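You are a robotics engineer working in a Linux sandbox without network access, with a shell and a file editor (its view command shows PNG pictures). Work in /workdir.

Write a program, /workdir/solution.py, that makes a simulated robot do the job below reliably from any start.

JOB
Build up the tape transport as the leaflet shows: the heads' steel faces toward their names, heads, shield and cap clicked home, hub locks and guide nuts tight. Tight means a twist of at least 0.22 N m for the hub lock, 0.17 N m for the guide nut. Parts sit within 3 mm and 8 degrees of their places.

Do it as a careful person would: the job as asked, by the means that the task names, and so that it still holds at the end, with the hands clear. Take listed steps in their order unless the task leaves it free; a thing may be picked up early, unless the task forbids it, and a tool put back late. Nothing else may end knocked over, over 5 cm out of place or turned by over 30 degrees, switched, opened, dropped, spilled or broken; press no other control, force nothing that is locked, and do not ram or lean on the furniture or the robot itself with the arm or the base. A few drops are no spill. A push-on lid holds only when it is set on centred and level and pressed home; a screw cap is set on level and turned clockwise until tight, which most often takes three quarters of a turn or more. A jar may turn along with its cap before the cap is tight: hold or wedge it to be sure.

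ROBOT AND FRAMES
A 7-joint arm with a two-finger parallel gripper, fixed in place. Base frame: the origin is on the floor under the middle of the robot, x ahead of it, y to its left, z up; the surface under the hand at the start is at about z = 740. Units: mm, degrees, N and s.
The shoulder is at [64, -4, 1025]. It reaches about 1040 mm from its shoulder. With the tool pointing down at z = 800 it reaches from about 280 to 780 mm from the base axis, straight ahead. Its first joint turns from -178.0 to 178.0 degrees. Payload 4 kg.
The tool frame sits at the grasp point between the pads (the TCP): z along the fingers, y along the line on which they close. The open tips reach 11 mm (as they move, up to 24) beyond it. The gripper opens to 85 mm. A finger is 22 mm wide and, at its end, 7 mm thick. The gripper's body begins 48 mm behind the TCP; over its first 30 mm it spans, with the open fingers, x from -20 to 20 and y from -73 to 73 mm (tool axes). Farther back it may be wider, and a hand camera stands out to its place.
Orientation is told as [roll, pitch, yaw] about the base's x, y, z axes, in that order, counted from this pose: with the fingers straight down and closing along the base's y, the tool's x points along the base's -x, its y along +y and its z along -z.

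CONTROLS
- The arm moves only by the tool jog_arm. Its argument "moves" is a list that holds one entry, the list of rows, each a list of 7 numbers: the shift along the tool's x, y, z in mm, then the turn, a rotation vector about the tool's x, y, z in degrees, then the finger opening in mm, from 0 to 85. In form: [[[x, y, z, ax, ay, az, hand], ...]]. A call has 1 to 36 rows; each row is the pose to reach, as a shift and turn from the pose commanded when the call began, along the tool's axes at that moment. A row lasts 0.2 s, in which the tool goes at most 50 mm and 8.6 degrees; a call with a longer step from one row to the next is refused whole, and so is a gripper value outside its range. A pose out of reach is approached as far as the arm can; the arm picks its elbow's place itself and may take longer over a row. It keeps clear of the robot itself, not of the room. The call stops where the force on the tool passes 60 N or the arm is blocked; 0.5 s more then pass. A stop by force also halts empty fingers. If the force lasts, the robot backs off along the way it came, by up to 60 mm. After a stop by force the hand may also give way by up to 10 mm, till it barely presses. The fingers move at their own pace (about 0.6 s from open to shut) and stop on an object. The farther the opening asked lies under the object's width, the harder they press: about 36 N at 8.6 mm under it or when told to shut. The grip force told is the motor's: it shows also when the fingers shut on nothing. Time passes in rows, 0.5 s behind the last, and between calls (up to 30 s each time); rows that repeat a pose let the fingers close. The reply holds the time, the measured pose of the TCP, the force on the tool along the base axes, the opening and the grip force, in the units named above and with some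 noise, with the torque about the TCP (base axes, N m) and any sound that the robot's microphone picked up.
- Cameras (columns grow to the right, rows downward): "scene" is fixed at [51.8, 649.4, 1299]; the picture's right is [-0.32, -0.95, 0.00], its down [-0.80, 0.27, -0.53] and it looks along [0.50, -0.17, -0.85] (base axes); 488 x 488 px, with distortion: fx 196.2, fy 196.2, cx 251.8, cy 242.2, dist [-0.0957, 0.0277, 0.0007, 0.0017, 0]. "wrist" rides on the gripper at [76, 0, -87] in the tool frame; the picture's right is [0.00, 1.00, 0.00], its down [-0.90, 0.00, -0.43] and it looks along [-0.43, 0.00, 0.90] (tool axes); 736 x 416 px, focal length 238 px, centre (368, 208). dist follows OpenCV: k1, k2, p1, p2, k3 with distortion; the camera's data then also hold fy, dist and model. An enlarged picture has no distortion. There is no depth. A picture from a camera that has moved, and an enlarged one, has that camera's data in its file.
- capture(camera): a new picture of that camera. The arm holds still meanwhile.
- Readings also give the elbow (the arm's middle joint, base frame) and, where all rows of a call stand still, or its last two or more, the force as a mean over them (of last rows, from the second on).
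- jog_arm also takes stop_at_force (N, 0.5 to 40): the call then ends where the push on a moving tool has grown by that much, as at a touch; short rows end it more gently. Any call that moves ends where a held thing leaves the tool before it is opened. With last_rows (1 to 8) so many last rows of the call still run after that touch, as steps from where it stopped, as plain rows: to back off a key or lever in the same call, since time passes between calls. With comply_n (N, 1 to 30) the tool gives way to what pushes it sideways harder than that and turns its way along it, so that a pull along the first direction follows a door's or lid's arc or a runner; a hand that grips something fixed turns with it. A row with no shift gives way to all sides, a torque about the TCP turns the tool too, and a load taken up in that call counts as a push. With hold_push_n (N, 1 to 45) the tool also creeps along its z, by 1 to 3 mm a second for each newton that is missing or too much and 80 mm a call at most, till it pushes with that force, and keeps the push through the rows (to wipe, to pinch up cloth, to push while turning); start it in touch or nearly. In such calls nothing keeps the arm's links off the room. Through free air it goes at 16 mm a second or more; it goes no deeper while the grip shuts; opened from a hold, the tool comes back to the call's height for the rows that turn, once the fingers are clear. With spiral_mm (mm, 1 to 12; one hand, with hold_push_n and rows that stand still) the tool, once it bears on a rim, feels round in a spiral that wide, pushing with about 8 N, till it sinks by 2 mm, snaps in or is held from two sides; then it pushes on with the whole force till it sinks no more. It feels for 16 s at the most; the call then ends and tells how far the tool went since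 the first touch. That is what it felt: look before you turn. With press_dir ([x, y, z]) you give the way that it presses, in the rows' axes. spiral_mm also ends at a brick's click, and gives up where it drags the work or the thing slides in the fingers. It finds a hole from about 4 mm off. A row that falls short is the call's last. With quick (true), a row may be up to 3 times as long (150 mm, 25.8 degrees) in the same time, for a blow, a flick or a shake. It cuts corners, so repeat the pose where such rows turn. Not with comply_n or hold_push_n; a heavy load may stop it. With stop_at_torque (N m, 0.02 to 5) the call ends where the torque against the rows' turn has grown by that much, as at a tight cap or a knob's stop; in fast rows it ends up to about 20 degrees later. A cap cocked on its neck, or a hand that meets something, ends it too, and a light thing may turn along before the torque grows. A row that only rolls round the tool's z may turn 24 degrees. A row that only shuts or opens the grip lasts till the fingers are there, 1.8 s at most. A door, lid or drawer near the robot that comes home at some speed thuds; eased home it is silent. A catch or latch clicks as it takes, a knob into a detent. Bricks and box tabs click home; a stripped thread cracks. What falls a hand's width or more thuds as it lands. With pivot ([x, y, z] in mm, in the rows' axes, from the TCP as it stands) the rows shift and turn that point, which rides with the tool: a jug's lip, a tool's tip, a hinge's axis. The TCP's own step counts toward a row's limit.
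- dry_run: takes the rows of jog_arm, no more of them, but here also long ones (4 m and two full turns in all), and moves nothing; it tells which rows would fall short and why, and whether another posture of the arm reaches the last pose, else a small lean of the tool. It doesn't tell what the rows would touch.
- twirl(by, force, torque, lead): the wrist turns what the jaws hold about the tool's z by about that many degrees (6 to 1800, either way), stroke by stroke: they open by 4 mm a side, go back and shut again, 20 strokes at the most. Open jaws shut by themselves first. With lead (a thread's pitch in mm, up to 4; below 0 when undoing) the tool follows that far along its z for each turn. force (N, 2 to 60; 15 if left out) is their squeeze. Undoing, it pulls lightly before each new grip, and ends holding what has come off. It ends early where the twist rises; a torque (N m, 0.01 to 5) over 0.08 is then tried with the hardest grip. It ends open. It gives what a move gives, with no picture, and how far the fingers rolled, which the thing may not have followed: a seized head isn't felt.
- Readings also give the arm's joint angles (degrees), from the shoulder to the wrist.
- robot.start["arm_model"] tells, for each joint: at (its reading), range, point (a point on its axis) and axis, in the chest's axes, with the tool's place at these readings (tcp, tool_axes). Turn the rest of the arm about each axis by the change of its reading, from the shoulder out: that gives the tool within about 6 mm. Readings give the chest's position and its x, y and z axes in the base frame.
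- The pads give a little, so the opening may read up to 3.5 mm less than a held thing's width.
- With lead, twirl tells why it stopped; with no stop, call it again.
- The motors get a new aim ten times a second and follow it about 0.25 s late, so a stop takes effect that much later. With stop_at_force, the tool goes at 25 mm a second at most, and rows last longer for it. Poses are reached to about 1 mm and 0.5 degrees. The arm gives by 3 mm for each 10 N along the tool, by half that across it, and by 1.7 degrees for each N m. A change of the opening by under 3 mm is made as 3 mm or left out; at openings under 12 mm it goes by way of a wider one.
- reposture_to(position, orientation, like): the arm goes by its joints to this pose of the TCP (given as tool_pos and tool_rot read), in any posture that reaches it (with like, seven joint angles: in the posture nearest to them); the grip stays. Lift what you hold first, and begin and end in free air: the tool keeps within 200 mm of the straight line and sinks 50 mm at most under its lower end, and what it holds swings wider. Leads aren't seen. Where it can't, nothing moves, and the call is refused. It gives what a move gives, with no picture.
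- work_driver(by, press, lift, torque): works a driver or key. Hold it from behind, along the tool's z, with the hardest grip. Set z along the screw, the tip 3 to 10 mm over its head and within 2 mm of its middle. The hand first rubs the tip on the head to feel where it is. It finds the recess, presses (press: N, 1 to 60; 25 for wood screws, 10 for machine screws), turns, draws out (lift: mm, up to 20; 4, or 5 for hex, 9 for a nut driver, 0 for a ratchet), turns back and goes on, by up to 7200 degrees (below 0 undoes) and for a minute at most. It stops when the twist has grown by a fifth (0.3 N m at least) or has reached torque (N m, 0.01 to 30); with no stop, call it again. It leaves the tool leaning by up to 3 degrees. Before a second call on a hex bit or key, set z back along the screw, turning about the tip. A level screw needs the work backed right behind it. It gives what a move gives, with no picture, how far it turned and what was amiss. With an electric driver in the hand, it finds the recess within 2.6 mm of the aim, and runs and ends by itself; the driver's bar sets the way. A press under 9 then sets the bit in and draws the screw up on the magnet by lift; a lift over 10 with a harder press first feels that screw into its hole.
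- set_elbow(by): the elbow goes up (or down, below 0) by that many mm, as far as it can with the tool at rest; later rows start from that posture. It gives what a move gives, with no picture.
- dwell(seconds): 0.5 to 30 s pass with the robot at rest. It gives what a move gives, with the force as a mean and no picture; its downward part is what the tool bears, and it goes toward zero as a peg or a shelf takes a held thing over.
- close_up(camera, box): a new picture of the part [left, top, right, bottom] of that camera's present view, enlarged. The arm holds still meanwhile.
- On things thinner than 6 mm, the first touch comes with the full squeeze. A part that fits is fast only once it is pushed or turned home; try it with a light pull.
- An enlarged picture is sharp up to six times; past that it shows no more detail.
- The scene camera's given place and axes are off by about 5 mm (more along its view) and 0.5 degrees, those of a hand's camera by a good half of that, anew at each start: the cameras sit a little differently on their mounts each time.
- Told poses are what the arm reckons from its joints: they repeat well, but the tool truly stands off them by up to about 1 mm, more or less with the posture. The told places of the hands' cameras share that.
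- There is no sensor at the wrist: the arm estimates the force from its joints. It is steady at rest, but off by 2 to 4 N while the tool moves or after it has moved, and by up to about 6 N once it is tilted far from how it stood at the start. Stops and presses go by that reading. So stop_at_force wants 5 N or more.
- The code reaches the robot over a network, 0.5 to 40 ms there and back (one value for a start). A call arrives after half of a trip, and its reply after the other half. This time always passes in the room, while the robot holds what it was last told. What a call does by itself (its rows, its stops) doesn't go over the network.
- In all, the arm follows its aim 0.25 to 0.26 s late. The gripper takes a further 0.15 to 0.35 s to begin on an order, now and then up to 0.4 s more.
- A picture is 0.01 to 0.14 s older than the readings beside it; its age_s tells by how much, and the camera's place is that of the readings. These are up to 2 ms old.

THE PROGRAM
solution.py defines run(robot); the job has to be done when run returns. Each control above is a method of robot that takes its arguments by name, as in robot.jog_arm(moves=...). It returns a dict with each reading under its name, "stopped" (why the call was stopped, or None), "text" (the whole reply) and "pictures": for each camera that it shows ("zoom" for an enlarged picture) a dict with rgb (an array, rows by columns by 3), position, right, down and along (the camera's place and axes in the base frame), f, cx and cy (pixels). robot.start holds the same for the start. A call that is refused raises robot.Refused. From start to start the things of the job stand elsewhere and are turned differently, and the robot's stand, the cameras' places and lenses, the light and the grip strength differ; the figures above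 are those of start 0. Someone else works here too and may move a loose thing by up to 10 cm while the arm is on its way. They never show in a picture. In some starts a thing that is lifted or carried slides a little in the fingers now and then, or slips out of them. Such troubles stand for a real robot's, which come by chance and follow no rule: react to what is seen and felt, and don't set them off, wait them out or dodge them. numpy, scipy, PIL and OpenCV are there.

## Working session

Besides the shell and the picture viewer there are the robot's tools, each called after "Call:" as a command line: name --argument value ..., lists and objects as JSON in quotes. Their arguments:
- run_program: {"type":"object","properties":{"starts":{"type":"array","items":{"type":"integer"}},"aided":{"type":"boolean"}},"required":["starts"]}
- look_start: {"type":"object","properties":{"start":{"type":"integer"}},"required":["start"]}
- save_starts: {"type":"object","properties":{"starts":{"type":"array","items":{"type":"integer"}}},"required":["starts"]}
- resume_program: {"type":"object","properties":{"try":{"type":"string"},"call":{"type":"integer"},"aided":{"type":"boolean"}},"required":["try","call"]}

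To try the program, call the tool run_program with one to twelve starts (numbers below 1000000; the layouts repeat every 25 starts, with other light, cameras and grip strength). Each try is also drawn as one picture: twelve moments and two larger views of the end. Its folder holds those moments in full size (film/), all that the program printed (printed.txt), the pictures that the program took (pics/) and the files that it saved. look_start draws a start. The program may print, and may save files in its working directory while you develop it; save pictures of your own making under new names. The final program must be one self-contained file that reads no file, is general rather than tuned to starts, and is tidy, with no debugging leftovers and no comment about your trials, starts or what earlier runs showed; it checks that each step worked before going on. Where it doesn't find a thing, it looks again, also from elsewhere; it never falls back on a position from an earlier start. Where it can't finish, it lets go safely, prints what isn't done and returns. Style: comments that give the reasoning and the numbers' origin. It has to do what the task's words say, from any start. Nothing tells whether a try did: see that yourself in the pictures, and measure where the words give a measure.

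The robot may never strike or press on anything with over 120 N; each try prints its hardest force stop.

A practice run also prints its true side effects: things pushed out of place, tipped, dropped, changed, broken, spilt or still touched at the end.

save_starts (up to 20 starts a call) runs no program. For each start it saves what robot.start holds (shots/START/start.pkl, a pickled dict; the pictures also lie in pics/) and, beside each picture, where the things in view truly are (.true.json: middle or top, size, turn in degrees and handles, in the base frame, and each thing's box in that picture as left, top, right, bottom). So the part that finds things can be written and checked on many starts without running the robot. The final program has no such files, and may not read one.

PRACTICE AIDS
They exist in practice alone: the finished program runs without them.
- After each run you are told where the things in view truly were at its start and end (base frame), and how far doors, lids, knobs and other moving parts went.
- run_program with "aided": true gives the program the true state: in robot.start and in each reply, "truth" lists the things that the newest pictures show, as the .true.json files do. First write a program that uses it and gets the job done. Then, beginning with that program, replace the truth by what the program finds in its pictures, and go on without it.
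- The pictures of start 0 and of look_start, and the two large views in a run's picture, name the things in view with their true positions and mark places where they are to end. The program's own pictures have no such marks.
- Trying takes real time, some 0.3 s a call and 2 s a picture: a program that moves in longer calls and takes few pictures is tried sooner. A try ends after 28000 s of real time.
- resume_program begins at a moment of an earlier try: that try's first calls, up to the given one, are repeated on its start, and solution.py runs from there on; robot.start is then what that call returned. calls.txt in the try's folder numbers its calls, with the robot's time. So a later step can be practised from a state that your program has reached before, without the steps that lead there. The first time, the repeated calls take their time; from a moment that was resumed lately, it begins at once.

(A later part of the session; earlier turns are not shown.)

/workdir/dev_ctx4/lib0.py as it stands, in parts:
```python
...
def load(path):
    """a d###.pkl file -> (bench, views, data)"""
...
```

View /workdir/view/heads059e.png

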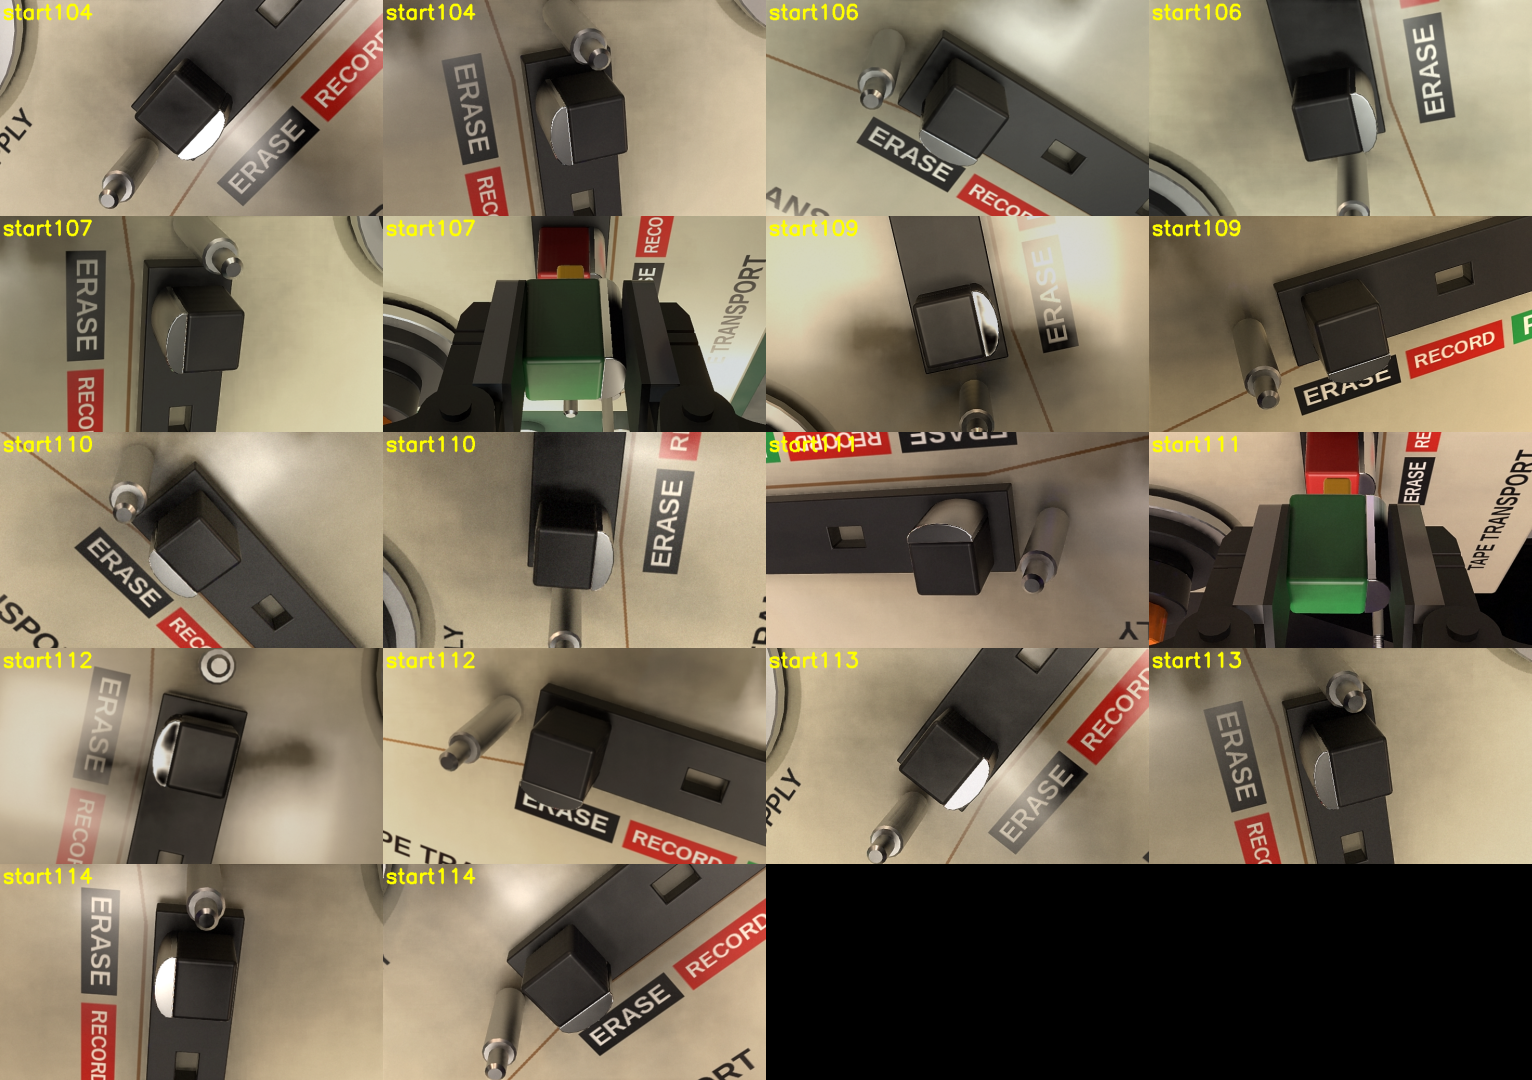

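View /workdir/view/heads059r.png

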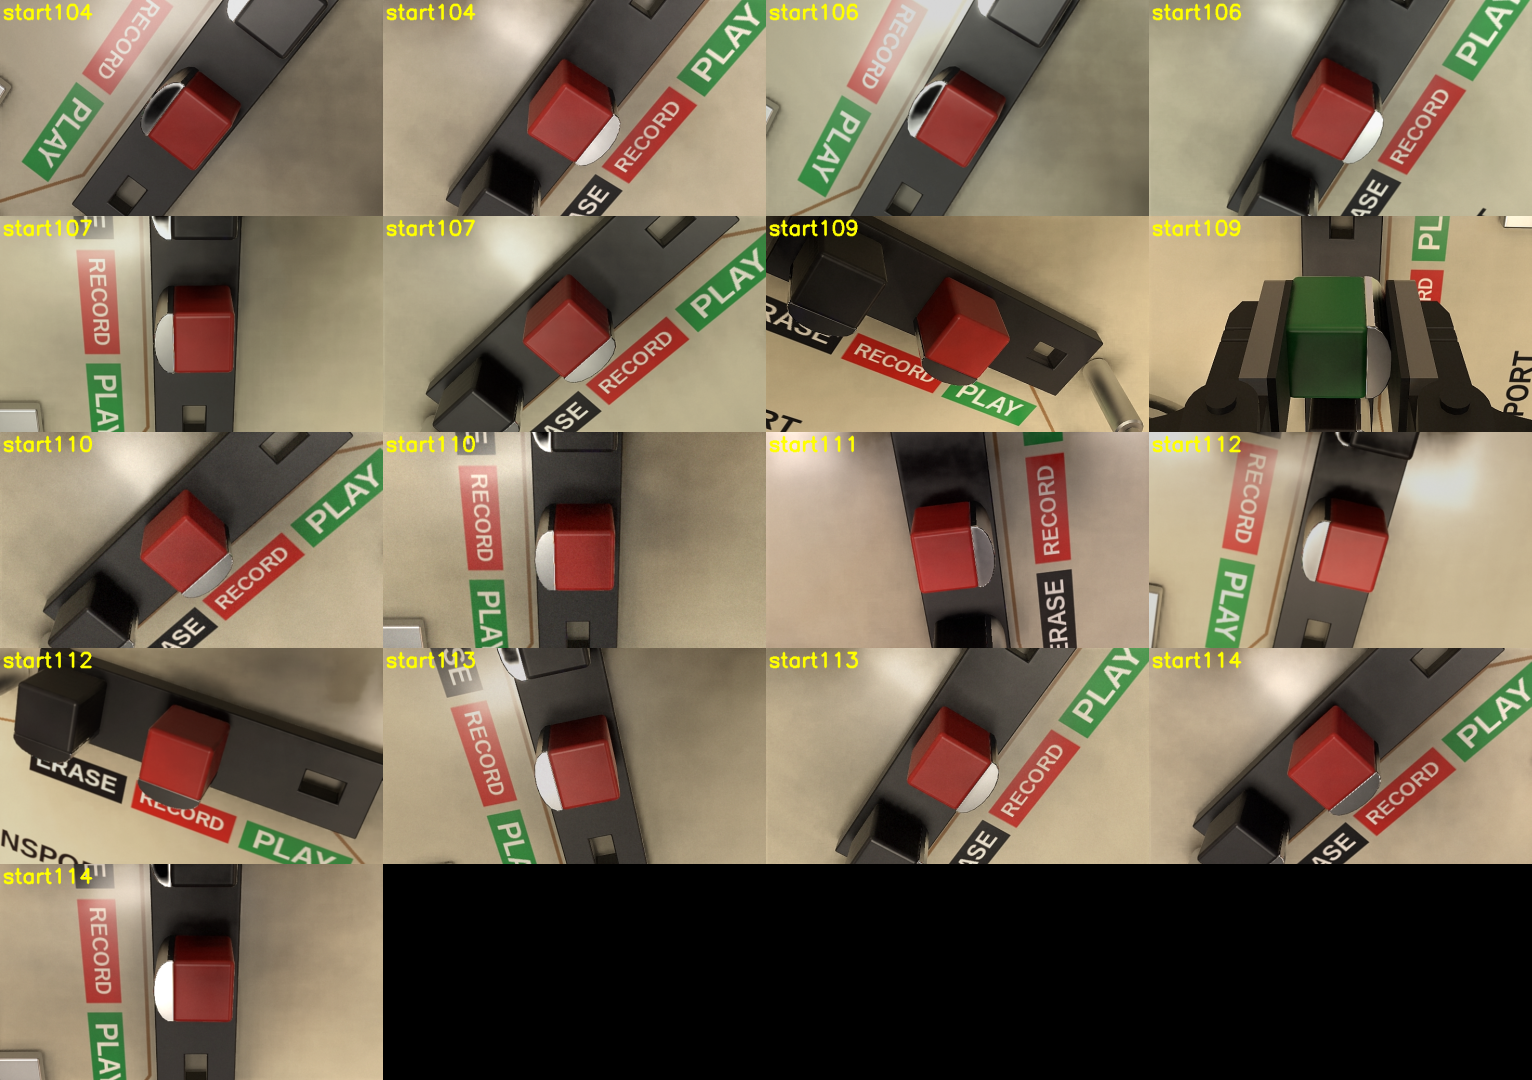

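Call:
run_program --starts '[21,22,23,24,100,101,102,103,105,108]'

```text
start 21: the program ran to its end; ended at 1742 s after 609 calls; force stops 0; side effects: none; picture: runs/060_start21/film.png
truly, at the start (base frame, mm): transport deck middle [460.0, 304.0, 794.0], turned -45.0 degrees; reel table middle [346.0, 552.0, 758.0], turned -45.0 degrees; hub adaptor middle [254.0, 680.0, 763.0], turned 91.0 degrees; guide flange middle [315.0, 466.0, 752.0], turned -63.0 degrees; guide flange middle [249.0, 525.0, 752.0], turned -45.0 degrees; guide sleeve middle [225.0, 471.0, 756.0], turned -16.0 degrees; reel table middle [707.0, 191.0, 758.0], turned -45.0 degrees; hub adaptor middle [661.0, 62.0, 763.0], turned 60.0 degrees; guide flange middle [631.0, 143.0, 752.0], turned -45.0 degrees; guide flange middle [741.0, 27.0, 752.0], turned -95.0 degrees; guide sleeve middle [860.0, 179.0, 748.0], turned 99.0 degrees; pinch roller middle [870.0, 9.0, 748.0], turned -98.0 degrees; hub lock middle [88.0, 513.0, 756.0], turned 176.0 degrees; guide nut middle [165.0, 496.0, 754.0], turned 64.0 degrees; hub lock middle [719.0, -36.0, 756.0], turned -2.0 degrees; guide nut middle [771.0, -68.0, 746.0], turned 75.0 degrees
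truly, at the end (base frame, mm): transport deck middle [460.0, 304.0, 794.0], turned -45.0 degrees; reel table middle [436.0, 422.0, 801.0], turned -60.0 degrees; hub adaptor middle [436.0, 422.0, 812.0], turned 61.0 degrees; guide flange middle [320.0, 374.0, 796.0], turned -124.0 degrees; guide flange middle [320.0, 374.0, 820.0], turned -61.0 degrees; reel table middle [578.0, 280.0, 801.0], turned -30.0 degrees; hub adaptor middle [578.0, 280.0, 812.0], turned 90.0 degrees; guide flange middle [530.0, 164.0, 796.0], turned -45.0 degrees; guide flange middle [530.0, 164.0, 820.0], turned -81.0 degrees; guide sleeve middle [529.0, 164.0, 808.0], turned 159.0 degrees; pinch roller middle [452.0, 180.0, 801.0], turned -7.0 degrees; hub lock middle [436.0, 422.0, 835.0], turned 61.0 degrees; guide nut middle [320.0, 373.0, 830.0], turned 30.0 degrees; hub lock middle [577.0, 280.0, 835.0], turned 16.0 degrees; guide nut middle [529.0, 164.0, 830.0], turned 69.0 degrees; head shield middle [432.0, 290.0, 828.0], turned 135.0 degrees
All parts are fitted.

start 22: the program ran to its end; ended at 2247 s after 673 calls; force stops 0; side effects: none; picture: runs/060_start22/film.png
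truly, at the start (base frame, mm): transport deck middle [424.0, 410.0, 794.0], turned -45.0 degrees; reel table middle [311.0, 658.0, 758.0], turned -45.0 degrees; hub adaptor middle [250.0, 756.0, 763.0], turned -33.0 degrees; guide flange middle [233.0, 540.0, 752.0], turned 47.0 degrees; guide flange middle [240.0, 617.0, 752.0], turned -127.0 degrees; guide sleeve middle [37.0, 642.0, 756.0], turned -35.0 degrees; reel table middle [700.0, 336.0, 758.0], turned -48.0 degrees; hub adaptor middle [762.0, 36.0, 755.0], turned 19.0 degrees; guide flange middle [641.0, 272.0, 752.0], turned 118.0 degrees; guide flange middle [779.0, 160.0, 752.0], turned -140.0 degrees; guide sleeve middle [598.0, 194.0, 756.0], turned -48.0 degrees; pinch roller middle [689.0, 104.0, 756.0], turned -46.0 degrees; hub lock middle [149.0, 712.0, 756.0], turned -59.0 degrees; guide nut middle [151.0, 586.0, 754.0], turned 109.0 degrees; hub lock middle [834.0, 189.0, 754.0], turned 45.0 degrees; guide nut middle [748.0, 250.0, 754.0], turned -172.0 degrees
truly, at the end (base frame, mm): transport deck middle [424.0, 410.0, 794.0], turned -45.0 degrees; reel table middle [401.0, 528.0, 801.0], turned -60.0 degrees; hub adaptor middle [401.0, 528.0, 812.0], turned -48.0 degrees; guide flange middle [233.0, 540.0, 752.0], turned 47.0 degrees; guide flange middle [240.0, 617.0, 752.0], turned -127.0 degrees; guide sleeve middle [37.0, 642.0, 756.0], turned -35.0 degrees; reel table middle [542.0, 386.0, 801.0], turned -32.0 degrees; hub adaptor middle [542.0, 387.0, 812.0], turned 64.0 degrees; guide flange middle [641.0, 272.0, 752.0], turned 118.0 degrees; guide flange middle [779.0, 160.0, 752.0], turned -140.0 degrees; guide sleeve middle [598.0, 194.0, 756.0], turned -48.0 degrees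; pinch roller middle [689.0, 104.0, 756.0], turned -46.0 degrees; hub lock middle [400.0, 528.0, 835.0], turned -117.0 degrees; guide nut middle [151.0, 586.0, 754.0], turned 109.0 degrees; hub lock middle [542.0, 386.0, 835.0], turned 132.0 degrees; guide nut middle [748.0, 250.0, 754.0], turned -172.0 degrees
Setback: the erase head is not where it was
Setback: the erase head is not where it was
Setback: the erase head is not where it was
Setback: the erase head is not where it was
Setback: the erase head is not where it was
Setback: the erase head is not where it was
Setback: no erase head was found
Setback: the erase head is not where it was
Setback: the erase head is not where it was
Setback: the erase head is not where it was
Setback: the erase head is not where it was
Setback: the erase head is not where it was
Setback: the erase head is not where it was
Setback: the erase head is not where it was
Setback: no erase head was found
Not fitted: erase head, record head, play head, shield, guide flange, guide flange, guide sleeve, guide sleeve, guide flange, guide flange, guide nut, guide nut, pinch roller, cap

start 23: the program ran to its end; ended at 712 s after 228 calls; force stops 0; side effects: none; picture: runs/060_start23/film.png
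truly, at the start (base frame, mm): transport deck middle [490.0, -60.0, 794.0], turned -90.0 degrees; reel table middle [533.0, 192.0, 758.0], turned 7.0 degrees; hub adaptor middle [585.0, 312.0, 763.0], turned -90.0 degrees; guide flange middle [562.0, 413.0, 744.0], turned 144.0 degrees; guide flange middle [357.0, 385.0, 750.0], turned 107.0 degrees; guide sleeve middle [495.0, 269.0, 756.0], turned 161.0 degrees; reel table middle [585.0, -315.0, 758.0], turned -90.0 degrees; hub adaptor middle [669.0, -452.0, 760.0], turned 111.0 degrees; guide flange middle [369.0, -327.0, 752.0], turned 162.0 degrees; guide flange middle [502.0, -349.0, 752.0], turned -138.0 degrees; guide sleeve middle [579.0, -442.0, 756.0], turned -12.0 degrees; pinch roller middle [689.0, -338.0, 748.0], turned 86.0 degrees; hub lock middle [422.0, 328.0, 756.0], turned -43.0 degrees; guide nut middle [429.0, 211.0, 754.0], turned 49.0 degrees; hub lock middle [487.0, -403.0, 756.0], turned 8.0 degrees; guide nut middle [490.0, -511.0, 751.0], turned 69.0 degrees
truly, at the end (base frame, mm): transport deck middle [490.0, -60.0, 794.0], turned -90.0 degrees; reel table middle [556.0, 40.0, 801.0], turned -9.0 degrees; hub adaptor middle [556.0, 39.0, 812.0], turned -120.0 degrees; guide flange middle [562.0, 413.0, 744.0], turned 144.0 degrees; guide flange middle [357.0, 385.0, 750.0], turned 106.0 degrees; guide sleeve middle [495.0, 269.0, 756.0], turned 161.0 degrees; reel table middle [556.0, -160.0, 801.0], turned -76.0 degrees; hub adaptor middle [556.0, -160.0, 812.0], turned 57.0 degrees; guide flange middle [369.0, -327.0, 752.0], turned 162.0 degrees; guide flange middle [502.0, -349.0, 752.0], turned -138.0 degrees; guide sleeve middle [579.0, -442.0, 756.0], turned -12.0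 degrees; pinch roller middle [689.0, -338.0, 748.0], turned 86.0 degrees; hub lock middle [556.0, 40.0, 835.0], turned -46.0 degrees; guide nut middle [429.0, 211.0, 754.0], turned 49.0 degrees; hub lock middle [556.0, -160.0, 835.0], turned 20.0 degrees; guide nut middle [490.0, -511.0, 751.0], turned 70.0 degrees
Setback: the reel table is not where it was
Setback: the erase head is out of the fingers' reach
Setback: the erase head is out of the fingers' reach
Setback: the erase head is out of the fingers' reach
Setback: the erase head is out of the fingers' reach
Setback: the erase head is out of the fingers' reach
Not fitted: erase head, record head, play head, shield, guide flange, guide flange, guide sleeve, guide sleeve, guide flange, guide flange, guide nut, guide nut, pinch roller, cap

start 24: the program ran to its end; ended at 1896 s after 620 calls; force stops 0; side effects: none; picture: runs/060_start24/film.png
truly, at the start (base frame, mm): transport deck middle [424.0, 410.0, 794.0], turned -45.0 degrees; reel table middle [311.0, 658.0, 758.0], turned -45.0 degrees; hub adaptor middle [246.0, 768.0, 763.0], turned 59.0 degrees; guide flange middle [263.0, 581.0, 752.0], turned -45.0 degrees; guide flange middle [85.0, 697.0, 751.0], turned -136.0 degrees; guide sleeve middle [182.0, 556.0, 756.0], turned 173.0 degrees; reel table middle [668.0, 282.0, 758.0], turned -134.0 degrees; hub adaptor middle [869.0, 166.0, 755.0], turned 151.0 degrees; guide flange middle [560.0, 27.0, 749.0], turned -29.0 degrees; guide flange middle [810.0, 105.0, 744.0], turned -5.0 degrees; guide sleeve middle [720.0, 116.0, 756.0], turned 81.0 degrees; pinch roller middle [718.0, -8.0, 748.0], turned -59.0 degrees; hub lock middle [135.0, 620.0, 756.0], turned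 -165.0 degrees; guide nut middle [45.0, 605.0, 754.0], turned -112.0 degrees; hub lock middle [809.0, 286.0, 748.0], turned -34.0 degrees; guide nut middle [669.0, 156.0, 754.0], turned -45.0 degrees
truly, at the end (base frame, mm): transport deck middle [424.0, 410.0, 794.0], turned -45.0 degrees; reel table middle [400.0, 528.0, 801.0], turned -60.0 degrees; hub adaptor middle [400.0, 528.0, 812.0], turned 44.0 degrees; guide flange middle [263.0, 581.0, 752.0], turned -45.0 degrees; guide flange middle [85.0, 697.0, 751.0], turned -137.0 degrees; guide sleeve middle [182.0, 556.0, 756.0], turned 173.0 degrees; reel table middle [541.0, 386.0, 801.0], turned -120.0 degrees; hub adaptor middle [541.0, 386.0, 812.0], turned 135.0 degrees; guide flange middle [560.0, 27.0, 749.0], turned -30.0 degrees; guide flange middle [810.0, 105.0, 744.0], turned -5.0 degrees; guide sleeve middle [720.0, 116.0, 756.0], turned 81.0 degrees; pinch roller middle [718.0, -8.0, 748.0], turned -59.0 degrees; hub lock middle [400.0, 528.0, 835.0], turned 153.0 degrees; guide nut middle [45.0, 605.0, 754.0], turned -112.0 degrees; hub lock middle [542.0, 386.0, 835.0], turned -6.0 degrees; guide nut middle [669.0, 156.0, 754.0], turned -45.0 degrees
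Setback: the play head is not where it was
Setback: the play head is not where it was
Setback: the play head is not where it was
Setback: the play head is not where it was
Setback: the play head is not where it was
Setback: no play head was found
Setback: the play head is not where it was
Setback: the play head is not where it was
Setback: the play head is not where it was
Setback: the play head is not where it was
Setback: no play head was found
Setback: the play head is not where it was
Not fitted: play head, shield, guide flange, guide flange, guide sleeve, guide sleeve, guide flange, guide flange, guide nut, guide nut, pinch roller, cap

start 100: the program ran to its end; ended at 1766 s after 629 calls; force stops 0; side effects: none; picture: runs/060_start100/film.png
truly, at the start (base frame, mm): transport deck middle [389.0, 375.0, 794.0], turned -45.0 degrees; reel table middle [276.0, 622.0, 758.0], turned -45.0 degrees; hub adaptor middle [186.0, 725.0, 763.0], turned 64.0 degrees; guide flange middle [214.0, 521.0, 752.0], turned -33.0 degrees; guide flange middle [178.0, 595.0, 752.0], turned -45.0 degrees; guide sleeve middle [143.0, 517.0, 756.0], turned 53.0 degrees; reel table middle [636.0, 262.0, 758.0], turned -45.0 degrees; hub adaptor middle [719.0, 179.0, 763.0], turned -45.0 degrees; guide flange middle [744.0, 322.0, 744.0], turned 88.0 degrees; guide flange middle [576.0, 130.0, 752.0], turned 172.0 degrees; guide sleeve middle [771.0, 274.0, 748.0], turned -89.0 degrees; pinch roller middle [636.0, 97.0, 756.0], turned -109.0 degrees; hub lock middle [141.0, 637.0, 756.0], turned -75.0 degrees; guide nut middle [18.0, 602.0, 754.0], turned -110.0 degrees; hub lock middle [713.0, 78.0, 756.0], turned -19.0 degrees; guide nut middle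 [787.0, 143.0, 752.0], turned -101.0 degrees
truly, at the end (base frame, mm): transport deck middle [389.0, 375.0, 794.0], turned -45.0 degrees; reel table middle [365.0, 493.0, 801.0], turned -61.0 degrees; hub adaptor middle [365.0, 493.0, 812.0], turned 49.0 degrees; guide flange middle [249.0, 445.0, 820.0], turned -60.0 degrees; reel table middle [506.0, 351.0, 801.0], turned -30.0 degrees; hub adaptor middle [506.0, 351.0, 812.0], turned -15.0 degrees; guide flange middle [459.0, 235.0, 820.0], turned 117.0 degrees; guide flange middle [459.0, 235.0, 796.0], turned -173.0 degrees; guide sleeve middle [459.0, 235.0, 808.0], turned -16.0 degrees; pinch roller middle [381.0, 251.0, 801.0], turned -79.0 degrees; hub lock middle [365.0, 492.0, 835.0], turned -119.0 degrees; guide nut middle [249.0, 444.0, 830.0], turned -82.0 degrees; hub lock middle [506.0, 351.0, 835.0], turned 18.0 degrees; guide nut middle [458.0, 235.0, 830.0], turned -3.0 degrees; head shield middle [361.0, 361.0, 828.0], turned -45.0 degrees; roller cap middle [380.0, 251.0, 816.0], turned 26.0 degrees
All parts are fitted.

start 101: the program ran to its end; ended at 1809 s after 658 calls; force stops 0; side effects: none; picture: runs/060_start101/film.png
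truly, at the start (base frame, mm): transport deck middle [490.0, 40.0, 794.0], turned -90.0 degrees; reel table middle [585.0, 295.0, 758.0], turned -90.0 degrees; hub adaptor middle [555.0, 491.0, 761.0], turned -99.0 degrees; guide flange middle [497.0, 275.0, 752.0], turned -90.0 degrees; guide flange middle [459.0, 370.0, 752.0], turned 44.0 degrees; guide sleeve middle [439.0, 310.0, 756.0], turned -90.0 degrees; reel table middle [585.0, -215.0, 758.0], turned -90.0 degrees; hub adaptor middle [585.0, -332.0, 763.0], turned -90.0 degrees; guide flange middle [450.0, -182.0, 752.0], turned 138.0 degrees; guide flange middle [423.0, -451.0, 744.0], turned -46.0 degrees; guide sleeve middle [573.0, -421.0, 750.0], turned -175.0 degrees; pinch roller middle [439.0, -240.0, 756.0], turned -20.0 degrees; hub lock middle [346.0, 479.0, 756.0], turned 153.0 degrees; guide nut middle [458.0, 479.0, 754.0], turned -93.0 degrees; hub lock middle [506.0, -246.0, 756.0], turned 88.0 degrees; guide nut middle [657.0, -329.0, 750.0], turned -76.0 degrees
truly, at the end (base frame, mm): transport deck middle [490.0, 40.0, 794.0], turned -90.0 degrees; reel table middle [557.0, 140.0, 801.0], turned -105.0 degrees; hub adaptor middle [557.0, 140.0, 812.0], turned -146.0 degrees; reel table middle [556.0, -60.0, 801.0], turned -74.0 degrees; hub adaptor middle [556.0, -60.0, 812.0], turned -58.0 degrees; guide flange middle [441.0, -108.0, 796.0], turned -177.0 degrees; guide flange middle [441.0, -108.0, 820.0], turned -16.0 degrees; pinch roller middle [397.0, -42.0, 801.0], turned 10.0 degrees; hub lock middle [556.0, -60.0, 835.0], turned 80.0 degrees; hub lock middle [556.0, 140.0, 835.0], turned 90.0 degrees; guide nut middle [440.0, -108.0, 830.0], turned -170.0 degrees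; black erase head middle [460.0, 91.0, 804.0], turned -90.0 degrees; red record head middle [460.0, 50.0, 804.0], turned -91.0 degrees; green play head middle [460.0, 8.0, 804.0], turned -90.0 degrees; head shield middle [460.0, 50.0, 828.0], turned 90.0 degrees; roller cap middle [396.0, -42.0, 816.0], turned -100.0 degrees
Setback: the hub adaptor slipped out
Setback: the hub lock slipped out
All parts are fitted.

start 102: the program ran to its end; ended at 1803 s after 642 calls; force stops 0; side effects: none; picture: runs/060_start102/film.png
truly, at the start (base frame, mm): transport deck middle [435.0, 342.0, 791.0], turned 45.0 degrees; reel table middle [311.0, 587.0, 758.0], turned -45.0 degrees; hub adaptor middle [248.0, 670.0, 763.0], turned -33.0 degrees; guide flange middle [264.0, 480.0, 752.0], turned -126.0 degrees; guide flange middle [129.0, 580.0, 752.0], turned 144.0 degrees; guide sleeve middle [208.0, 588.0, 756.0], turned 171.0 degrees; reel table middle [670.0, 307.0, 758.0], turned 36.0 degrees; hub adaptor middle [754.0, 144.0, 763.0], turned -45.0 degrees; guide flange middle [589.0, 223.0, 752.0], turned 126.0 degrees; guide flange middle [880.0, 136.0, 744.0], turned 154.0 degrees; guide sleeve middle [840.0, 205.0, 748.0], turned -118.0 degrees; pinch roller middle [648.0, 37.0, 756.0], turned 144.0 degrees; hub lock middle [39.0, 550.0, 756.0], turned -28.0 degrees; guide nut middle [172.0, 622.0, 754.0], turned -158.0 degrees; hub lock middle [787.0, 25.0, 748.0], turned -57.0 degrees; guide nut middle [775.0, 219.0, 751.0], turned 47.0 degrees
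truly, at the end (base frame, mm): transport deck middle [436.0, 343.0, 791.0], turned 45.0 degrees; reel table middle [319.0, 320.0, 800.0], turned -60.0 degrees; hub adaptor middle [319.0, 320.0, 811.0], turned -122.0 degrees; guide flange middle [576.0, 412.0, 790.0], turned -152.0 degrees; guide flange middle [367.0, 204.0, 820.0], turned 83.0 degrees; guide sleeve middle [366.0, 204.0, 808.0], turned 126.0 degrees; reel table middle [461.0, 461.0, 796.0], turned 51.0 degrees; hub adaptor middle [462.0, 461.0, 807.0], turned -15.0 degrees; guide flange middle [366.0, 204.0, 796.0], turned 125.0 degrees; guide flange middle [577.0, 412.0, 814.0], turned 150.0 degrees; pinch roller middle [561.0, 334.0, 796.0], turned 145.0 degrees; hub lock middle [319.0, 320.0, 834.0], turned -8.0 degrees; guide nut middle [577.0, 412.0, 824.0], turned 154.0 degrees; hub lock middle [461.0, 461.0, 830.0], turned -35.0 degrees; guide nut middle [367.0, 204.0, 830.0], turned -31.0 degrees; head shield middle [451.0, 315.0, 825.0], turned -136.0 degrees
All parts are fitted.

start 103: the program ran to its end; ended at 1903 s after 666 calls; force stops 0; side effects: none; picture: runs/060_start103/film.png
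truly, at the start (base frame, mm): transport deck middle [424.0, 410.0, 794.0], turned -45.0 degrees; reel table middle [327.0, 670.0, 758.0], turned 44.0 degrees; hub adaptor middle [220.0, 802.0, 763.0], turned 73.0 degrees; guide flange middle [233.0, 532.0, 752.0], turned -96.0 degrees; guide flange middle [213.0, 631.0, 752.0], turned -45.0 degrees; guide sleeve middle [197.0, 565.0, 756.0], turned -45.0 degrees; reel table middle [672.0, 297.0, 758.0], turned -45.0 degrees; hub adaptor middle [743.0, 190.0, 763.0], turned 62.0 degrees; guide flange middle [593.0, 218.0, 752.0], turned -166.0 degrees; guide flange middle [848.0, 228.0, 748.0], turned 59.0 degrees; guide sleeve middle [617.0, 142.0, 756.0], turned 90.0 degrees; pinch roller middle [665.0, 108.0, 756.0], turned -118.0 degrees; hub lock middle [261.0, 726.0, 756.0], turned 34.0 degrees; guide nut middle [41.0, 643.0, 754.0], turned 28.0 degrees; hub lock middle [774.0, 52.0, 748.0], turned 5.0 degrees; guide nut middle [834.0, 149.0, 746.0], turned 105.0 degrees
truly, at the end (base frame, mm): transport deck middle [424.0, 410.0, 794.0], turned -45.0 degrees; reel table middle [401.0, 528.0, 801.0], turned 29.0 degrees; hub adaptor middle [401.0, 528.0, 812.0], turned 13.0 degrees; reel table middle [542.0, 387.0, 801.0], turned -30.0 degrees; hub adaptor middle [542.0, 387.0, 812.0], turned 90.0 degrees; guide flange middle [494.0, 271.0, 796.0], turned -152.0 degrees; guide flange middle [494.0, 271.0, 820.0], turned 134.0 degrees; guide sleeve middle [494.0, 271.0, 808.0], turned 104.0 degrees; pinch roller middle [416.0, 286.0, 801.0], turned -87.0 degrees; hub lock middle [400.0, 528.0, 835.0], turned 7.0 degrees; guide nut middle [284.0, 480.0, 830.0], turned 51.0 degrees; hub lock middle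 [542.0, 386.0, 835.0], turned 34.0 degrees; guide nut middle [494.0, 270.0, 830.0], turned 142.0 degrees; black erase head middle [366.0, 425.0, 803.0], turned -46.0 degrees; head shield middle [396.0, 396.0, 828.0], turned 135.0 degrees; roller cap middle [416.0, 286.0, 816.0], turned -142.0 degrees
Setback: the hub adaptor has moved
Setback: the hub adaptor is not where it was
All parts are fitted.

start 105: the program ran to its end; ended at 2029 s after 756 calls; force stops 0; side effects: none; picture: runs/060_start105/film.png
truly, at the start (base frame, mm): transport deck middle [452.0, 344.0, 791.0], turned -128.0 degrees; reel table middle [346.0, 552.0, 758.0], turned -45.0 degrees; hub adaptor middle [266.0, 650.0, 763.0], turned -58.0 degrees; guide flange middle [304.0, 464.0, 752.0], turned 148.0 degrees; guide flange middle [216.0, 507.0, 752.0], turned -84.0 degrees; guide sleeve middle [207.0, 438.0, 756.0], turned 127.0 degrees; reel table middle [707.0, 191.0, 758.0], turned -45.0 degrees; hub adaptor middle [790.0, 108.0, 763.0], turned -45.0 degrees; guide flange middle [754.0, 294.0, 744.0], turned -138.0 degrees; guide flange middle [723.0, 52.0, 752.0], turned 6.0 degrees; guide sleeve middle [901.0, 136.0, 748.0], turned -120.0 degrees; pinch roller middle [757.0, -77.0, 748.0], turned -37.0 degrees; hub lock middle [177.0, 614.0, 756.0], turned -107.0 degrees; guide nut middle [108.0, 581.0, 753.0], turned -64.0 degrees; hub lock middle [822.0, -37.0, 748.0], turned -84.0 degrees; guide nut middle [665.0, 29.0, 754.0], turned -45.0 degrees
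truly, at the end (base frame, mm): transport deck middle [454.0, 345.0, 791.0], turned -128.0 degrees; reel table middle [445.0, 226.0, 800.0], turned -68.0 degrees; hub adaptor middle [445.0, 226.0, 811.0], turned -98.0 degrees; guide flange middle [505.0, 493.0, 790.0], turned 140.0 degrees; guide flange middle [323.0, 259.0, 796.0], turned -107.0 degrees; guide sleeve middle [505.0, 493.0, 802.0], turned 133.0 degrees; reel table middle [568.0, 384.0, 795.0], turned -23.0 degrees; hub adaptor middle [568.0, 384.0, 806.0], turned -23.0 degrees; guide flange middle [505.0, 492.0, 814.0], turned -114.0 degrees; guide flange middle [324.0, 259.0, 820.0], turned 43.0 degrees; pinch roller middle [329.0, 338.0, 800.0], turned -45.0 degrees; hub lock middle [568.0, 384.0, 829.0], turned -159.0 degrees; guide nut middle [505.0, 493.0, 824.0], turned -165.0 degrees; hub lock middle [445.0, 226.0, 834.0], turned -19.0 degrees; guide nut middle [324.0, 259.0, 831.0], turned -24.0 degrees; black erase head middle [462.0, 405.0, 799.0], turned -128.0 degrees
Setback: the hub adaptor slipped out
Setback: the record head slipped out
All parts are fitted.

start 108: the program ran to its end; ended at 1803 s after 635 calls; force stops 0; side effects: none; picture: runs/060_start108/film.png
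truly, at the start (base frame, mm): transport deck middle [495.0, 269.0, 794.0], turned -45.0 degrees; reel table middle [382.0, 516.0, 758.0], turned -45.0 degrees; hub adaptor middle [267.0, 652.0, 763.0], turned 124.0 degrees; guide flange middle [321.0, 400.0, 752.0], turned 97.0 degrees; guide flange middle [284.0, 489.0, 752.0], turned -45.0 degrees; guide sleeve middle [209.0, 594.0, 756.0], turned -22.0 degrees; reel table middle [742.0, 156.0, 758.0], turned -45.0 degrees; hub adaptor middle [819.0, -119.0, 755.0], turned -131.0 degrees; guide flange middle [740.0, -149.0, 744.0], turned -133.0 degrees; guide flange middle [969.0, 44.0, 744.0], turned -154.0 degrees; guide sleeve middle [906.0, 64.0, 756.0], turned -153.0 degrees; pinch roller middle [649.0, 23.0, 756.0], turned -139.0 degrees; hub lock middle [230.0, 548.0, 756.0], turned -45.0 degrees; guide nut middle [220.0, 474.0, 754.0], turned -45.0 degrees; hub lock middle [815.0, 84.0, 756.0], turned -158.0 degrees; guide nut middle [862.0, -42.0, 746.0], turned 52.0 degrees
truly, at the end (base frame, mm): transport deck middle [495.0, 269.0, 794.0], turned -45.0 degrees; reel table middle [472.0, 386.0, 801.0], turned -60.0 degrees; hub adaptor middle [472.0, 386.0, 812.0], turned 94.0 degrees; guide flange middle [355.0, 338.0, 796.0], turned 22.0 degrees; guide flange middle [356.0, 338.0, 820.0], turned -60.0 degrees; reel table middle [613.0, 245.0, 801.0], turned -45.0 degrees; hub adaptor middle [613.0, 245.0, 812.0], turned -112.0 degrees; guide flange middle [565.0, 129.0, 796.0], turned -102.0 degrees; guide flange middle [564.0, 129.0, 820.0], turned 159.0 degrees; guide sleeve middle [565.0, 129.0, 808.0], turned 161.0 degrees; pinch roller middle [487.0, 144.0, 801.0], turned -116.0 degrees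; hub lock middle [471.0, 386.0, 835.0], turned -88.0 degrees; guide nut middle [355.0, 338.0, 830.0], turned -90.0 degrees; hub lock middle [613.0, 245.0, 835.0], turned -163.0 degrees; guide nut middle [564.0, 129.0, 830.0], turned 7.0 degrees; head shield middle [467.0, 255.0, 828.0], turned -45.0 degrees
Setback: the erase head slipped out
All parts are fitted.
```

```bash
cd /workdir
cat dev/m.py; cat dev/mk.sh; cat dev/dbg.py; cat dev/mkfinal.py
```

```text
import sys,cv2,numpy as np
# usage: m.py out cols scale files...
out,cols,sc=sys.argv[1],int(sys.argv[2]),float(sys.argv[3])
ims=[]
for f in sys.argv[4:]:
    im=cv2.imread(f)
    if im is None: print('missing',f); continue
    im=cv2.resize(im,None,fx=sc,fy=sc,interpolation=cv2.INTER_AREA if sc<1 else cv2.INTER_CUBIC)
    cv2.putText(im,f.split('/')[-1][:-4],(3,14),0,0.5,(0,255,255),1)
    ims.append(im)
H=max(i.shape[0] for i in ims);W=max(i.shape[1] for i in ims)
rows=(len(ims)+cols-1)//cols
M=np.zeros((H*rows,W*cols,3),np.uint8)
for k,i in enumerate(ims): M[k//cols*H:k//cols*H+i.shape[0],k%cols*W:k%cols*W+i.shape[1]]=i
cv2.imwrite(out,M)
cd /workdir; cat dev/p[0-9]_*.py dev/dbg.py dev/$1.py > solution.py; python3 -m py_compile solution.py


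import pickle, time as _time, os
np.set_printoptions(precision=2,suppress=True,linewidth=200)
LOG=open('log.txt','a'); NCALL=[0]; NIM=[0]
def log(*a): print(*a,file=LOG,flush=True)
def vec(T): return np.r_[T[:3,3],Rotation.from_matrix(T[:3,:3]).as_rotvec(degrees=True)]
def pack(v): return dict(rgb=cv2.imencode('.png',v.rgb)[1],f=v.f,fy=v.fy,cx=v.centre[0],cy=v.centre[1],position=v.told[:3,3],right=v.told[:3,0],down=v.told[:3,1],along=v.told[:3,2],hand=v.covers[0][1],w=v.covers[0][0].boxes[1,2]*2)
def draw(view,items,covers=()):
    im=view.rgb[:,:,::-1].copy()
    for shape,pose in items:
        f=match_edges(shape,pose,view,0.9,covers)
        if f is None: continue
        px=view.project(f[0]); q=f[3]*np.exp(-(f[2]/np.maximum(0.6*f[4],1))**2)
        for p,c in zip(px,q): cv2.circle(im,(int(p[0]*8),int(p[1]*8)),10,(0,255,0) if c>0.35 else (255,0,255),-1,cv2.LINE_AA,3)
    return im
def shot(tag,views,items,covers=(),**data):
    NIM[0]+=1; name=f'd{NIM[0]:03d}_{tag}'
    cv2.imwrite(name+'.jpg',np.hstack([cv2.resize(draw(v,items,covers),(736,416)) for v in views]))
    pickle.dump(dict(views=[pack(v) for v in views],**data),open(name+'.pkl','wb'))
    return name
def state(b):
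    return dict(mount=b.mount,white=b.white,things=[(t.kind.name,t.pose,t.score,STEPS.index(t.seat) if t.seat in STEPS else None) for t in b.things],held=b.things.index(b.held) if b.held in b.things else None,hold=b.hold,thickness=getattr(b,'thickness',None),aim=b.arm.aim,opening=b.arm.opening)
def brief(b):
    r=b.arm.reply; return f"t={r['time']:.0f} call={NCALL[0]} F={np.array(r['force'])} w={r['grip_width']} {(r['stopped'] or '')[:75]}"
def extra(r):
    return ' | '.join(l for l in r['text'].split('\n') if not any(l.startswith(k) for k in ('time','tool_','force','torque','grip','joint','elbow','chest','mean','stopped')))[:400]
def DEBUG(tag,*a):
    if tag=='survey':
        b,views,wide=a; shot('survey',views,[(DECK.shape,b.deck.pose)],state=state(b))
    elif tag=='calibrate':
        b,views,close=a; sc=edge_support(DECK.shape,b.deck.pose,close); log('deck',vec(b.deck.pose),'mount',vec(b.mount),f'{sc:.2f}',brief(b))
        if sc<0.6: shot('calib',views+close,[(DECK.shape,b.deck.pose)],state=state(b))
    elif tag=='plan':
        th,best,found=a
        if found: (s,g,t,o),(p,seat)=found; log('  plan',f'c={best:.1f} lean {lean_of(s@g):.0f}/{lean_of(p@g):.0f} t={t} open={o}','to',seat.base.name if seat else 'mat','hold',vec(inv(g)))
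    elif tag=='inspect':
        th,score,pose,views,b,rival=a; log(th.kind.name,'inspect',len(views),f'{score:.2f} rival {rival:.2f} (was {th.score:.2f})',vec(pose)[:3],'moved',(apply(pose,th.shape.middle)-th.middle),'up',pose[2,:3],shot('inspect',views,[(th.shape,pose)],state=state(b),kind=th.kind.name,pose=pose),brief(b))
    elif tag=='last':
        th,score,start,pose,view,b=a; log('  last',f'{score:.2f}/{edge_support(th.shape,pose,[view],b.covers(th)):.2f}',(pose-start)[:3,3],shot('last',[view],[(th.shape,pose)],state=state(b),kind=th.kind.name,pose=pose,known=start))
    elif tag=='down':
        tool,b=a; log('  down',vec(inv(tool)@b.arm.pose),brief(b))
    elif tag=='grip':
        t,b=a; log('  grip',t,brief(b),b.arm.reply['gripper_force'])
    elif tag=='close':
        T,b=a; log('  close',(b.arm.pose-T)[:3,3],vec(inv(T)@b.arm.pose)[3:])
    elif tag=='hold':
        th,score,known,pose,view,b=a; t=b.arm.pose; log('  hold',f'{score:.2f}',(pose-known)[:3,3]@t[:3,:3],Rotation.from_matrix(pose[:3,:3]@known[:3,:3].T).as_rotvec(degrees=True)@t[:3,:3],shot('hold',[view],[(th.shape,pose)],state=state(b),kind=th.kind.name,pose=pose,known=known),brief(b))
    elif tag=='locate':
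        base,score,pose,views,covers,b=a; log('  locate',f'{score:.2f}',vec(inv(base.pose)@pose),shot('locate',views,[(base.shape,pose)],covers,state=state(b),pose=pose))
    elif tag=='put':
        left,tool,b=a; log('  put left',f'{left:.1f}',(b.arm.pose-tool)[:3,3],brief(b),extra(b.arm.reply))
    elif tag=='screw':
        seat,b=a; log('  '+tag,vec(inv(b.seat_pose(seat))@b.arm.pose)[:3],brief(b),extra(b.arm.reply))
    elif tag=='nudge':
        th,cost,start,stroke,b=a; log('  nudge',th.kind.name,f'c={cost:.1f}','tips',apply(start,reach_of(0)*UP)-th.middle,'stroke',stroke)
    elif tag=='push':
        arm,=a; log('  push',(arm.aim-arm.pose)[:3,3],arm.reply['force'],arm.clicked,arm.width)
    elif tag=='joints':
        arm,=a; q=arm.kin.joints(arm.pose[None])[0]
        if np.abs(q-arm.reply['joint angles']).max()>45 or arm.reply['joint angles'][5]<15 or apart(arm.pose,arm.aim)[0]>4: log('  JOINTS',q,arm.reply['joint angles'],apart(arm.pose,arm.aim))
    elif tag=='setback':
        e,b=a; log('SETBACK',e,brief(b),b.arm.pose[:3,3],extra(b.arm.reply))
    elif tag=='search':
        b,views=a; log('  search; lacking',{k.name:b.lacking(k) for k in STOCK if b.lacking(k)},shot('search',views,[(t.shape,t.pose) for t in b.loose()],state=state(b)))
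    elif tag=='verify':
        th,score,home,pose,views,b,all=a; log('  verify',f'{score:.2f}',vec(inv(home)@pose),np.array(all),shot('verify',views,[(th.shape,pose)],b.covers(th),state=state(b),kind=th.kind.name,pose=pose,known=home))
    elif tag=='done':
        b,=a; log('  DONE',brief(b),b.arm.reply['gripper_force'],_time.strftime('%H:%M:%S'),{k.name:b.lacking(k) for k in STOCK if b.lacking(k)}); pickle.dump(state(b),open(f'state{NCALL[0]}.pkl','wb'))
    elif tag=='aside':
        if np.abs(a[0][:2]).max()>0.1: log('  ASIDE',a[0])
    elif tag!='cand': log('  '+tag,*a)
class Counted:
    def __init__(self,robot): self.r=robot; self.start=robot.start; self.Refused=robot.Refused
    def __getattr__(self,name):
        def call(**k):
            NCALL[0]+=1; return getattr(self.r,name)(**k)
        return call
def restore(robot,folder,call):
    call=int(call)
    st=int(folder.split('start')[1]); S=pickle.load(open(f'/workdir/runs/{folder}/state{call}.pkl','rb'))
    R=Counted(robot); now=robot.start; R.start=pickle.load(open(f'/workdir/runs/{folder}/start.pkl','rb')); NCALL[0]=call
    pickle.dump(R.start,open('start.pkl','wb'))
    b=Fitter(R); b.mount,b.white=S['mount'],S['white']; K={k.name:k for k in (*STOCK,DECK,MAT,LEAFLET)}
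    for name,pose,score,seat in S['things']:
        t=Thing(K[name],pose,score); t.seat=None if seat is None else STEPS[seat]; b.things.append(t)
    b.mat,b.deck,b.leaflet=b.things[:3]; b.arm.note(now,S['aim']); b.arm.opening=S['opening']
    return b
def fresh(robot):
    pickle.dump(robot.start,open('start.pkl','wb')); return Fitter(Counted(robot))
import glob,re
titles={1:'The arm',2:'Pictures',3:'Models, and fitting them to pictures',4:"The parts, the hand and the leaflet's steps",5:'Finding things in pictures',6:'What is known of the things on the table',7:'Moving about and surveying',8:'Planning',9:'The work'}
out=[]
for i,f in enumerate(sorted(glob.glob('/workdir/dev/p[0-9]_*.py'))):
    s=''.join(l for l in open(f) if not re.match(r' *DEBUG\(',l)).strip('\n')
    if i in titles: s=f'# ---- {titles[i]} '.ljust(120,'-')+'\n\n'+s
    out.append(s)
open('/workdir/solution.py','w').write('\n\n\n'.join(out)+'\n')
```

Call:
save_starts --starts '[20,21,22,23,24]'

```text
shots/20: start.pkl, pics/000_scene.true.json, pics/000_wrist.true.json
shots/21: start.pkl, pics/000_scene.true.json, pics/000_wrist.true.json
shots/22: start.pkl, pics/000_scene.true.json, pics/000_wrist.true.json
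shots/23: start.pkl, pics/000_scene.true.json, pics/000_wrist.true.json
shots/24: start.pkl, pics/000_scene.true.json, pics/000_wrist.true.json
```

View /workdir/runs/060_start22/film.png

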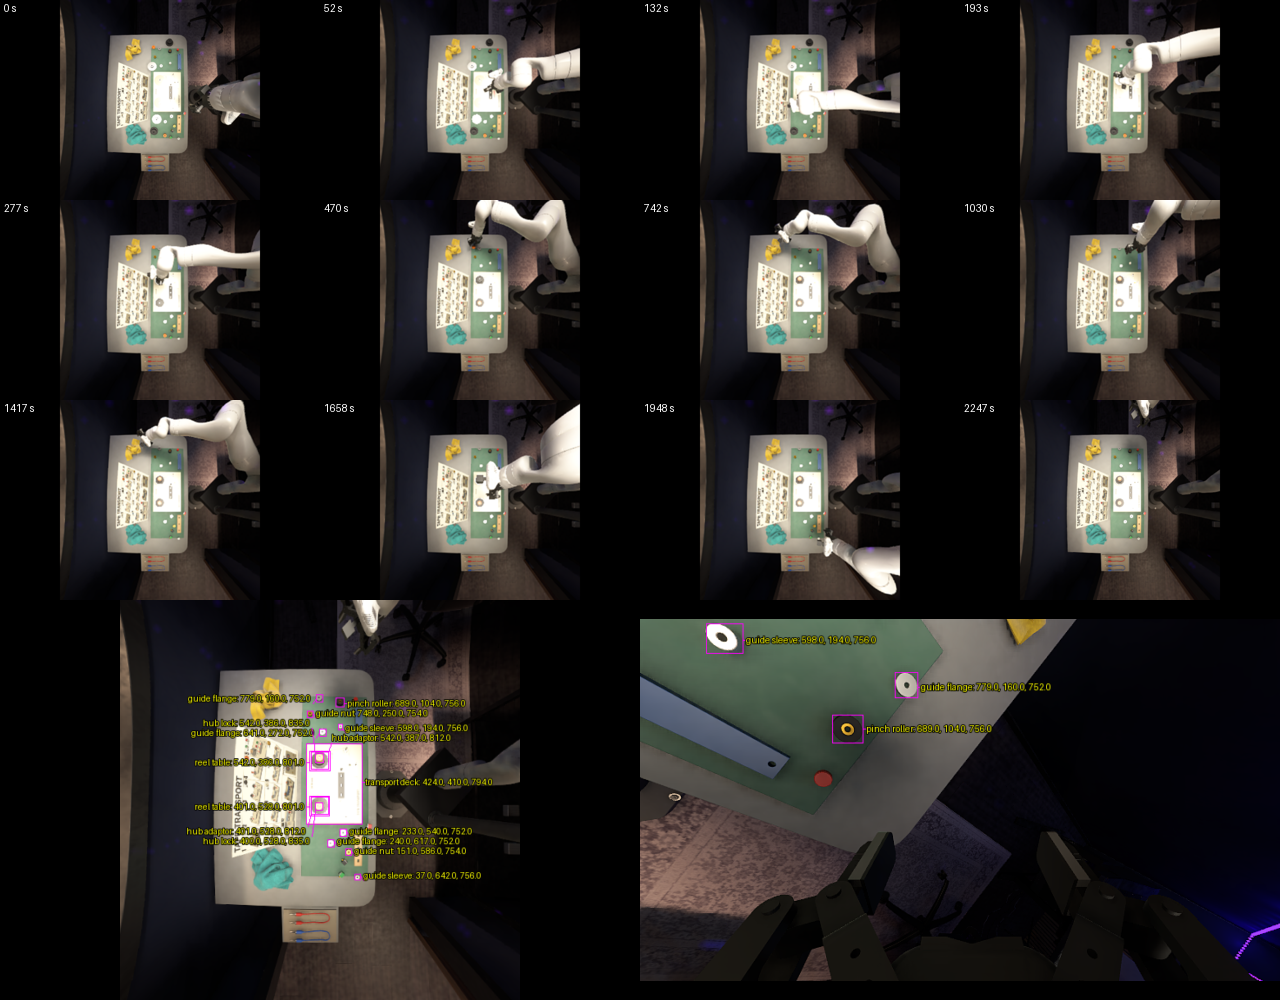

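```bash
cd /workdir; cp solution.py dev/bak/solution_ctx11.py; for s in 22 23 24; do grep -n twirl runs/060_start$s/calls.txt; ls runs/060_start$s/pics | grep png | sed 's/_zoom.png//' | tr '\n' ' ' | head -c 900; echo; done; python3 -c "
import json
for s in (22,23,24):
  for c in ('scene','wrist'):
    t=json.load(open(f'shots/{s}/pics/000_{c}.true.json'))
    print(s,c,len(t['things']),[(x['name'],x['centre'],x['yaw'],x['tilt']) for x in t['things'] if 'head' in x['name'] or 'rack' in x['name']])
"
```

```text
149:149 400.4 s twirl
150:150 445.4 s twirl
187:187 576.0 s twirl
188:188 612.6 s twirl
000_scene.png 000_wrist.png 001_scene.png 004 006 009 010_wrist.png 012 015 017 022 025 027 030 035 037 040 042 045 052 053 062 065 067 070 072 079 080 092 095 097 100 102 109 110 118 120 123 125 127 134 135 143 145 148 150 152 159 160 167 170 172 181 183 185 187 189 198 199 210 212 214 223 225 227 229 231 232_wrist.png 234 236 238 241 243 245 247 250 252 255 256_wrist.png 258 260 262 264 266 270 272 274 275_wrist.png 277 279 281 284 288 290 292 295 297 299 300_wrist.png 302 304 307 309 311 313 316 319 321 323 324_wrist.png 326 328 330 333 337 339 341 343 347 351 353 355 356_wrist.png 358 360 362 364 366 369 371 373 375 377 379 381 384 386 390 392 394 396 398 401 403 406 408 410 411_wrist.png 413 415 417 419 424 426 428 430 432 434 436 439 441 443 445 447 449 451 453 456 458 460 462 465 467 469 470_wrist.png 472 474 476 478 481 484 486 488 489_wrist.png 491 493 495 497 499 501 503 507 50
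160:160 421.3 s twirl
161:161 448.3 s twirl
197:197 573.5 s twirl
198:198 600.8 s twirl
000_scene.png 000_wrist.png 001_scene.png 004 006 009 010_wrist.png 012 015 017 022 025 027 030 035 037 040 042 045 052 053 062 064 067 071 075 077 080 082 085 091 092 101 103 106 108 110 117 118 126 128 131 133 135 142 143 153 155 160 162 164 171 172 179 182 184 193 195 197 201 204 210 211 220 223 225 234 236 238 240 243 246 249 251 255 257 260 262 
152:152 402.6 s twirl
153:153 438.9 s twirl
185:185 556.8 s twirl
186:186 593.0 s twirl
000_scene.png 000_wrist.png 001_scene.png 004 006 009 010_wrist.png 012 015 017 022 025 027 032 037 040 043 048 051 058 059 070 073 075 078 080 087 088 096 099 101 104 106 113 114 122 124 127 129 131 138 139 147 149 152 154 156 163 164 173 175 177 186 188 190 192 194 201 202 209 211 214 223 225 227 229 233 239 240 249 252 254 256 258 266 274 276 280 294 295 305 310 312 314 317 319 321 322_wrist.png 324 326 328 331 333 336 338 340 341_wrist.png 343 345 347 350 354 356 358 360 362 365 367 369 371 373 375 378 380 383 385 387 388_wrist.png 390 392 394 396 401 403 405 407 409 412 414 416 417_wrist.png 420 422 424 426 430 433 435 437 438_wrist.png 440 442 444 447 451 453 455 457 459 461 463 466 468 470 474 476 478 480 482 485 487 489 491 494 496 498 499_wrist.png 501 503 505 507 510 513 515 517 518_wrist.png 520 522 524 526 530 533 535 537 538_wrist.png 540 542 544 547 549 551 553 555 557 559 
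22 scene 16 []
22 wrist 16 []
23 scene 16 []
23 wrist 16 []
24 scene 16 []
24 wrist 16 []
```

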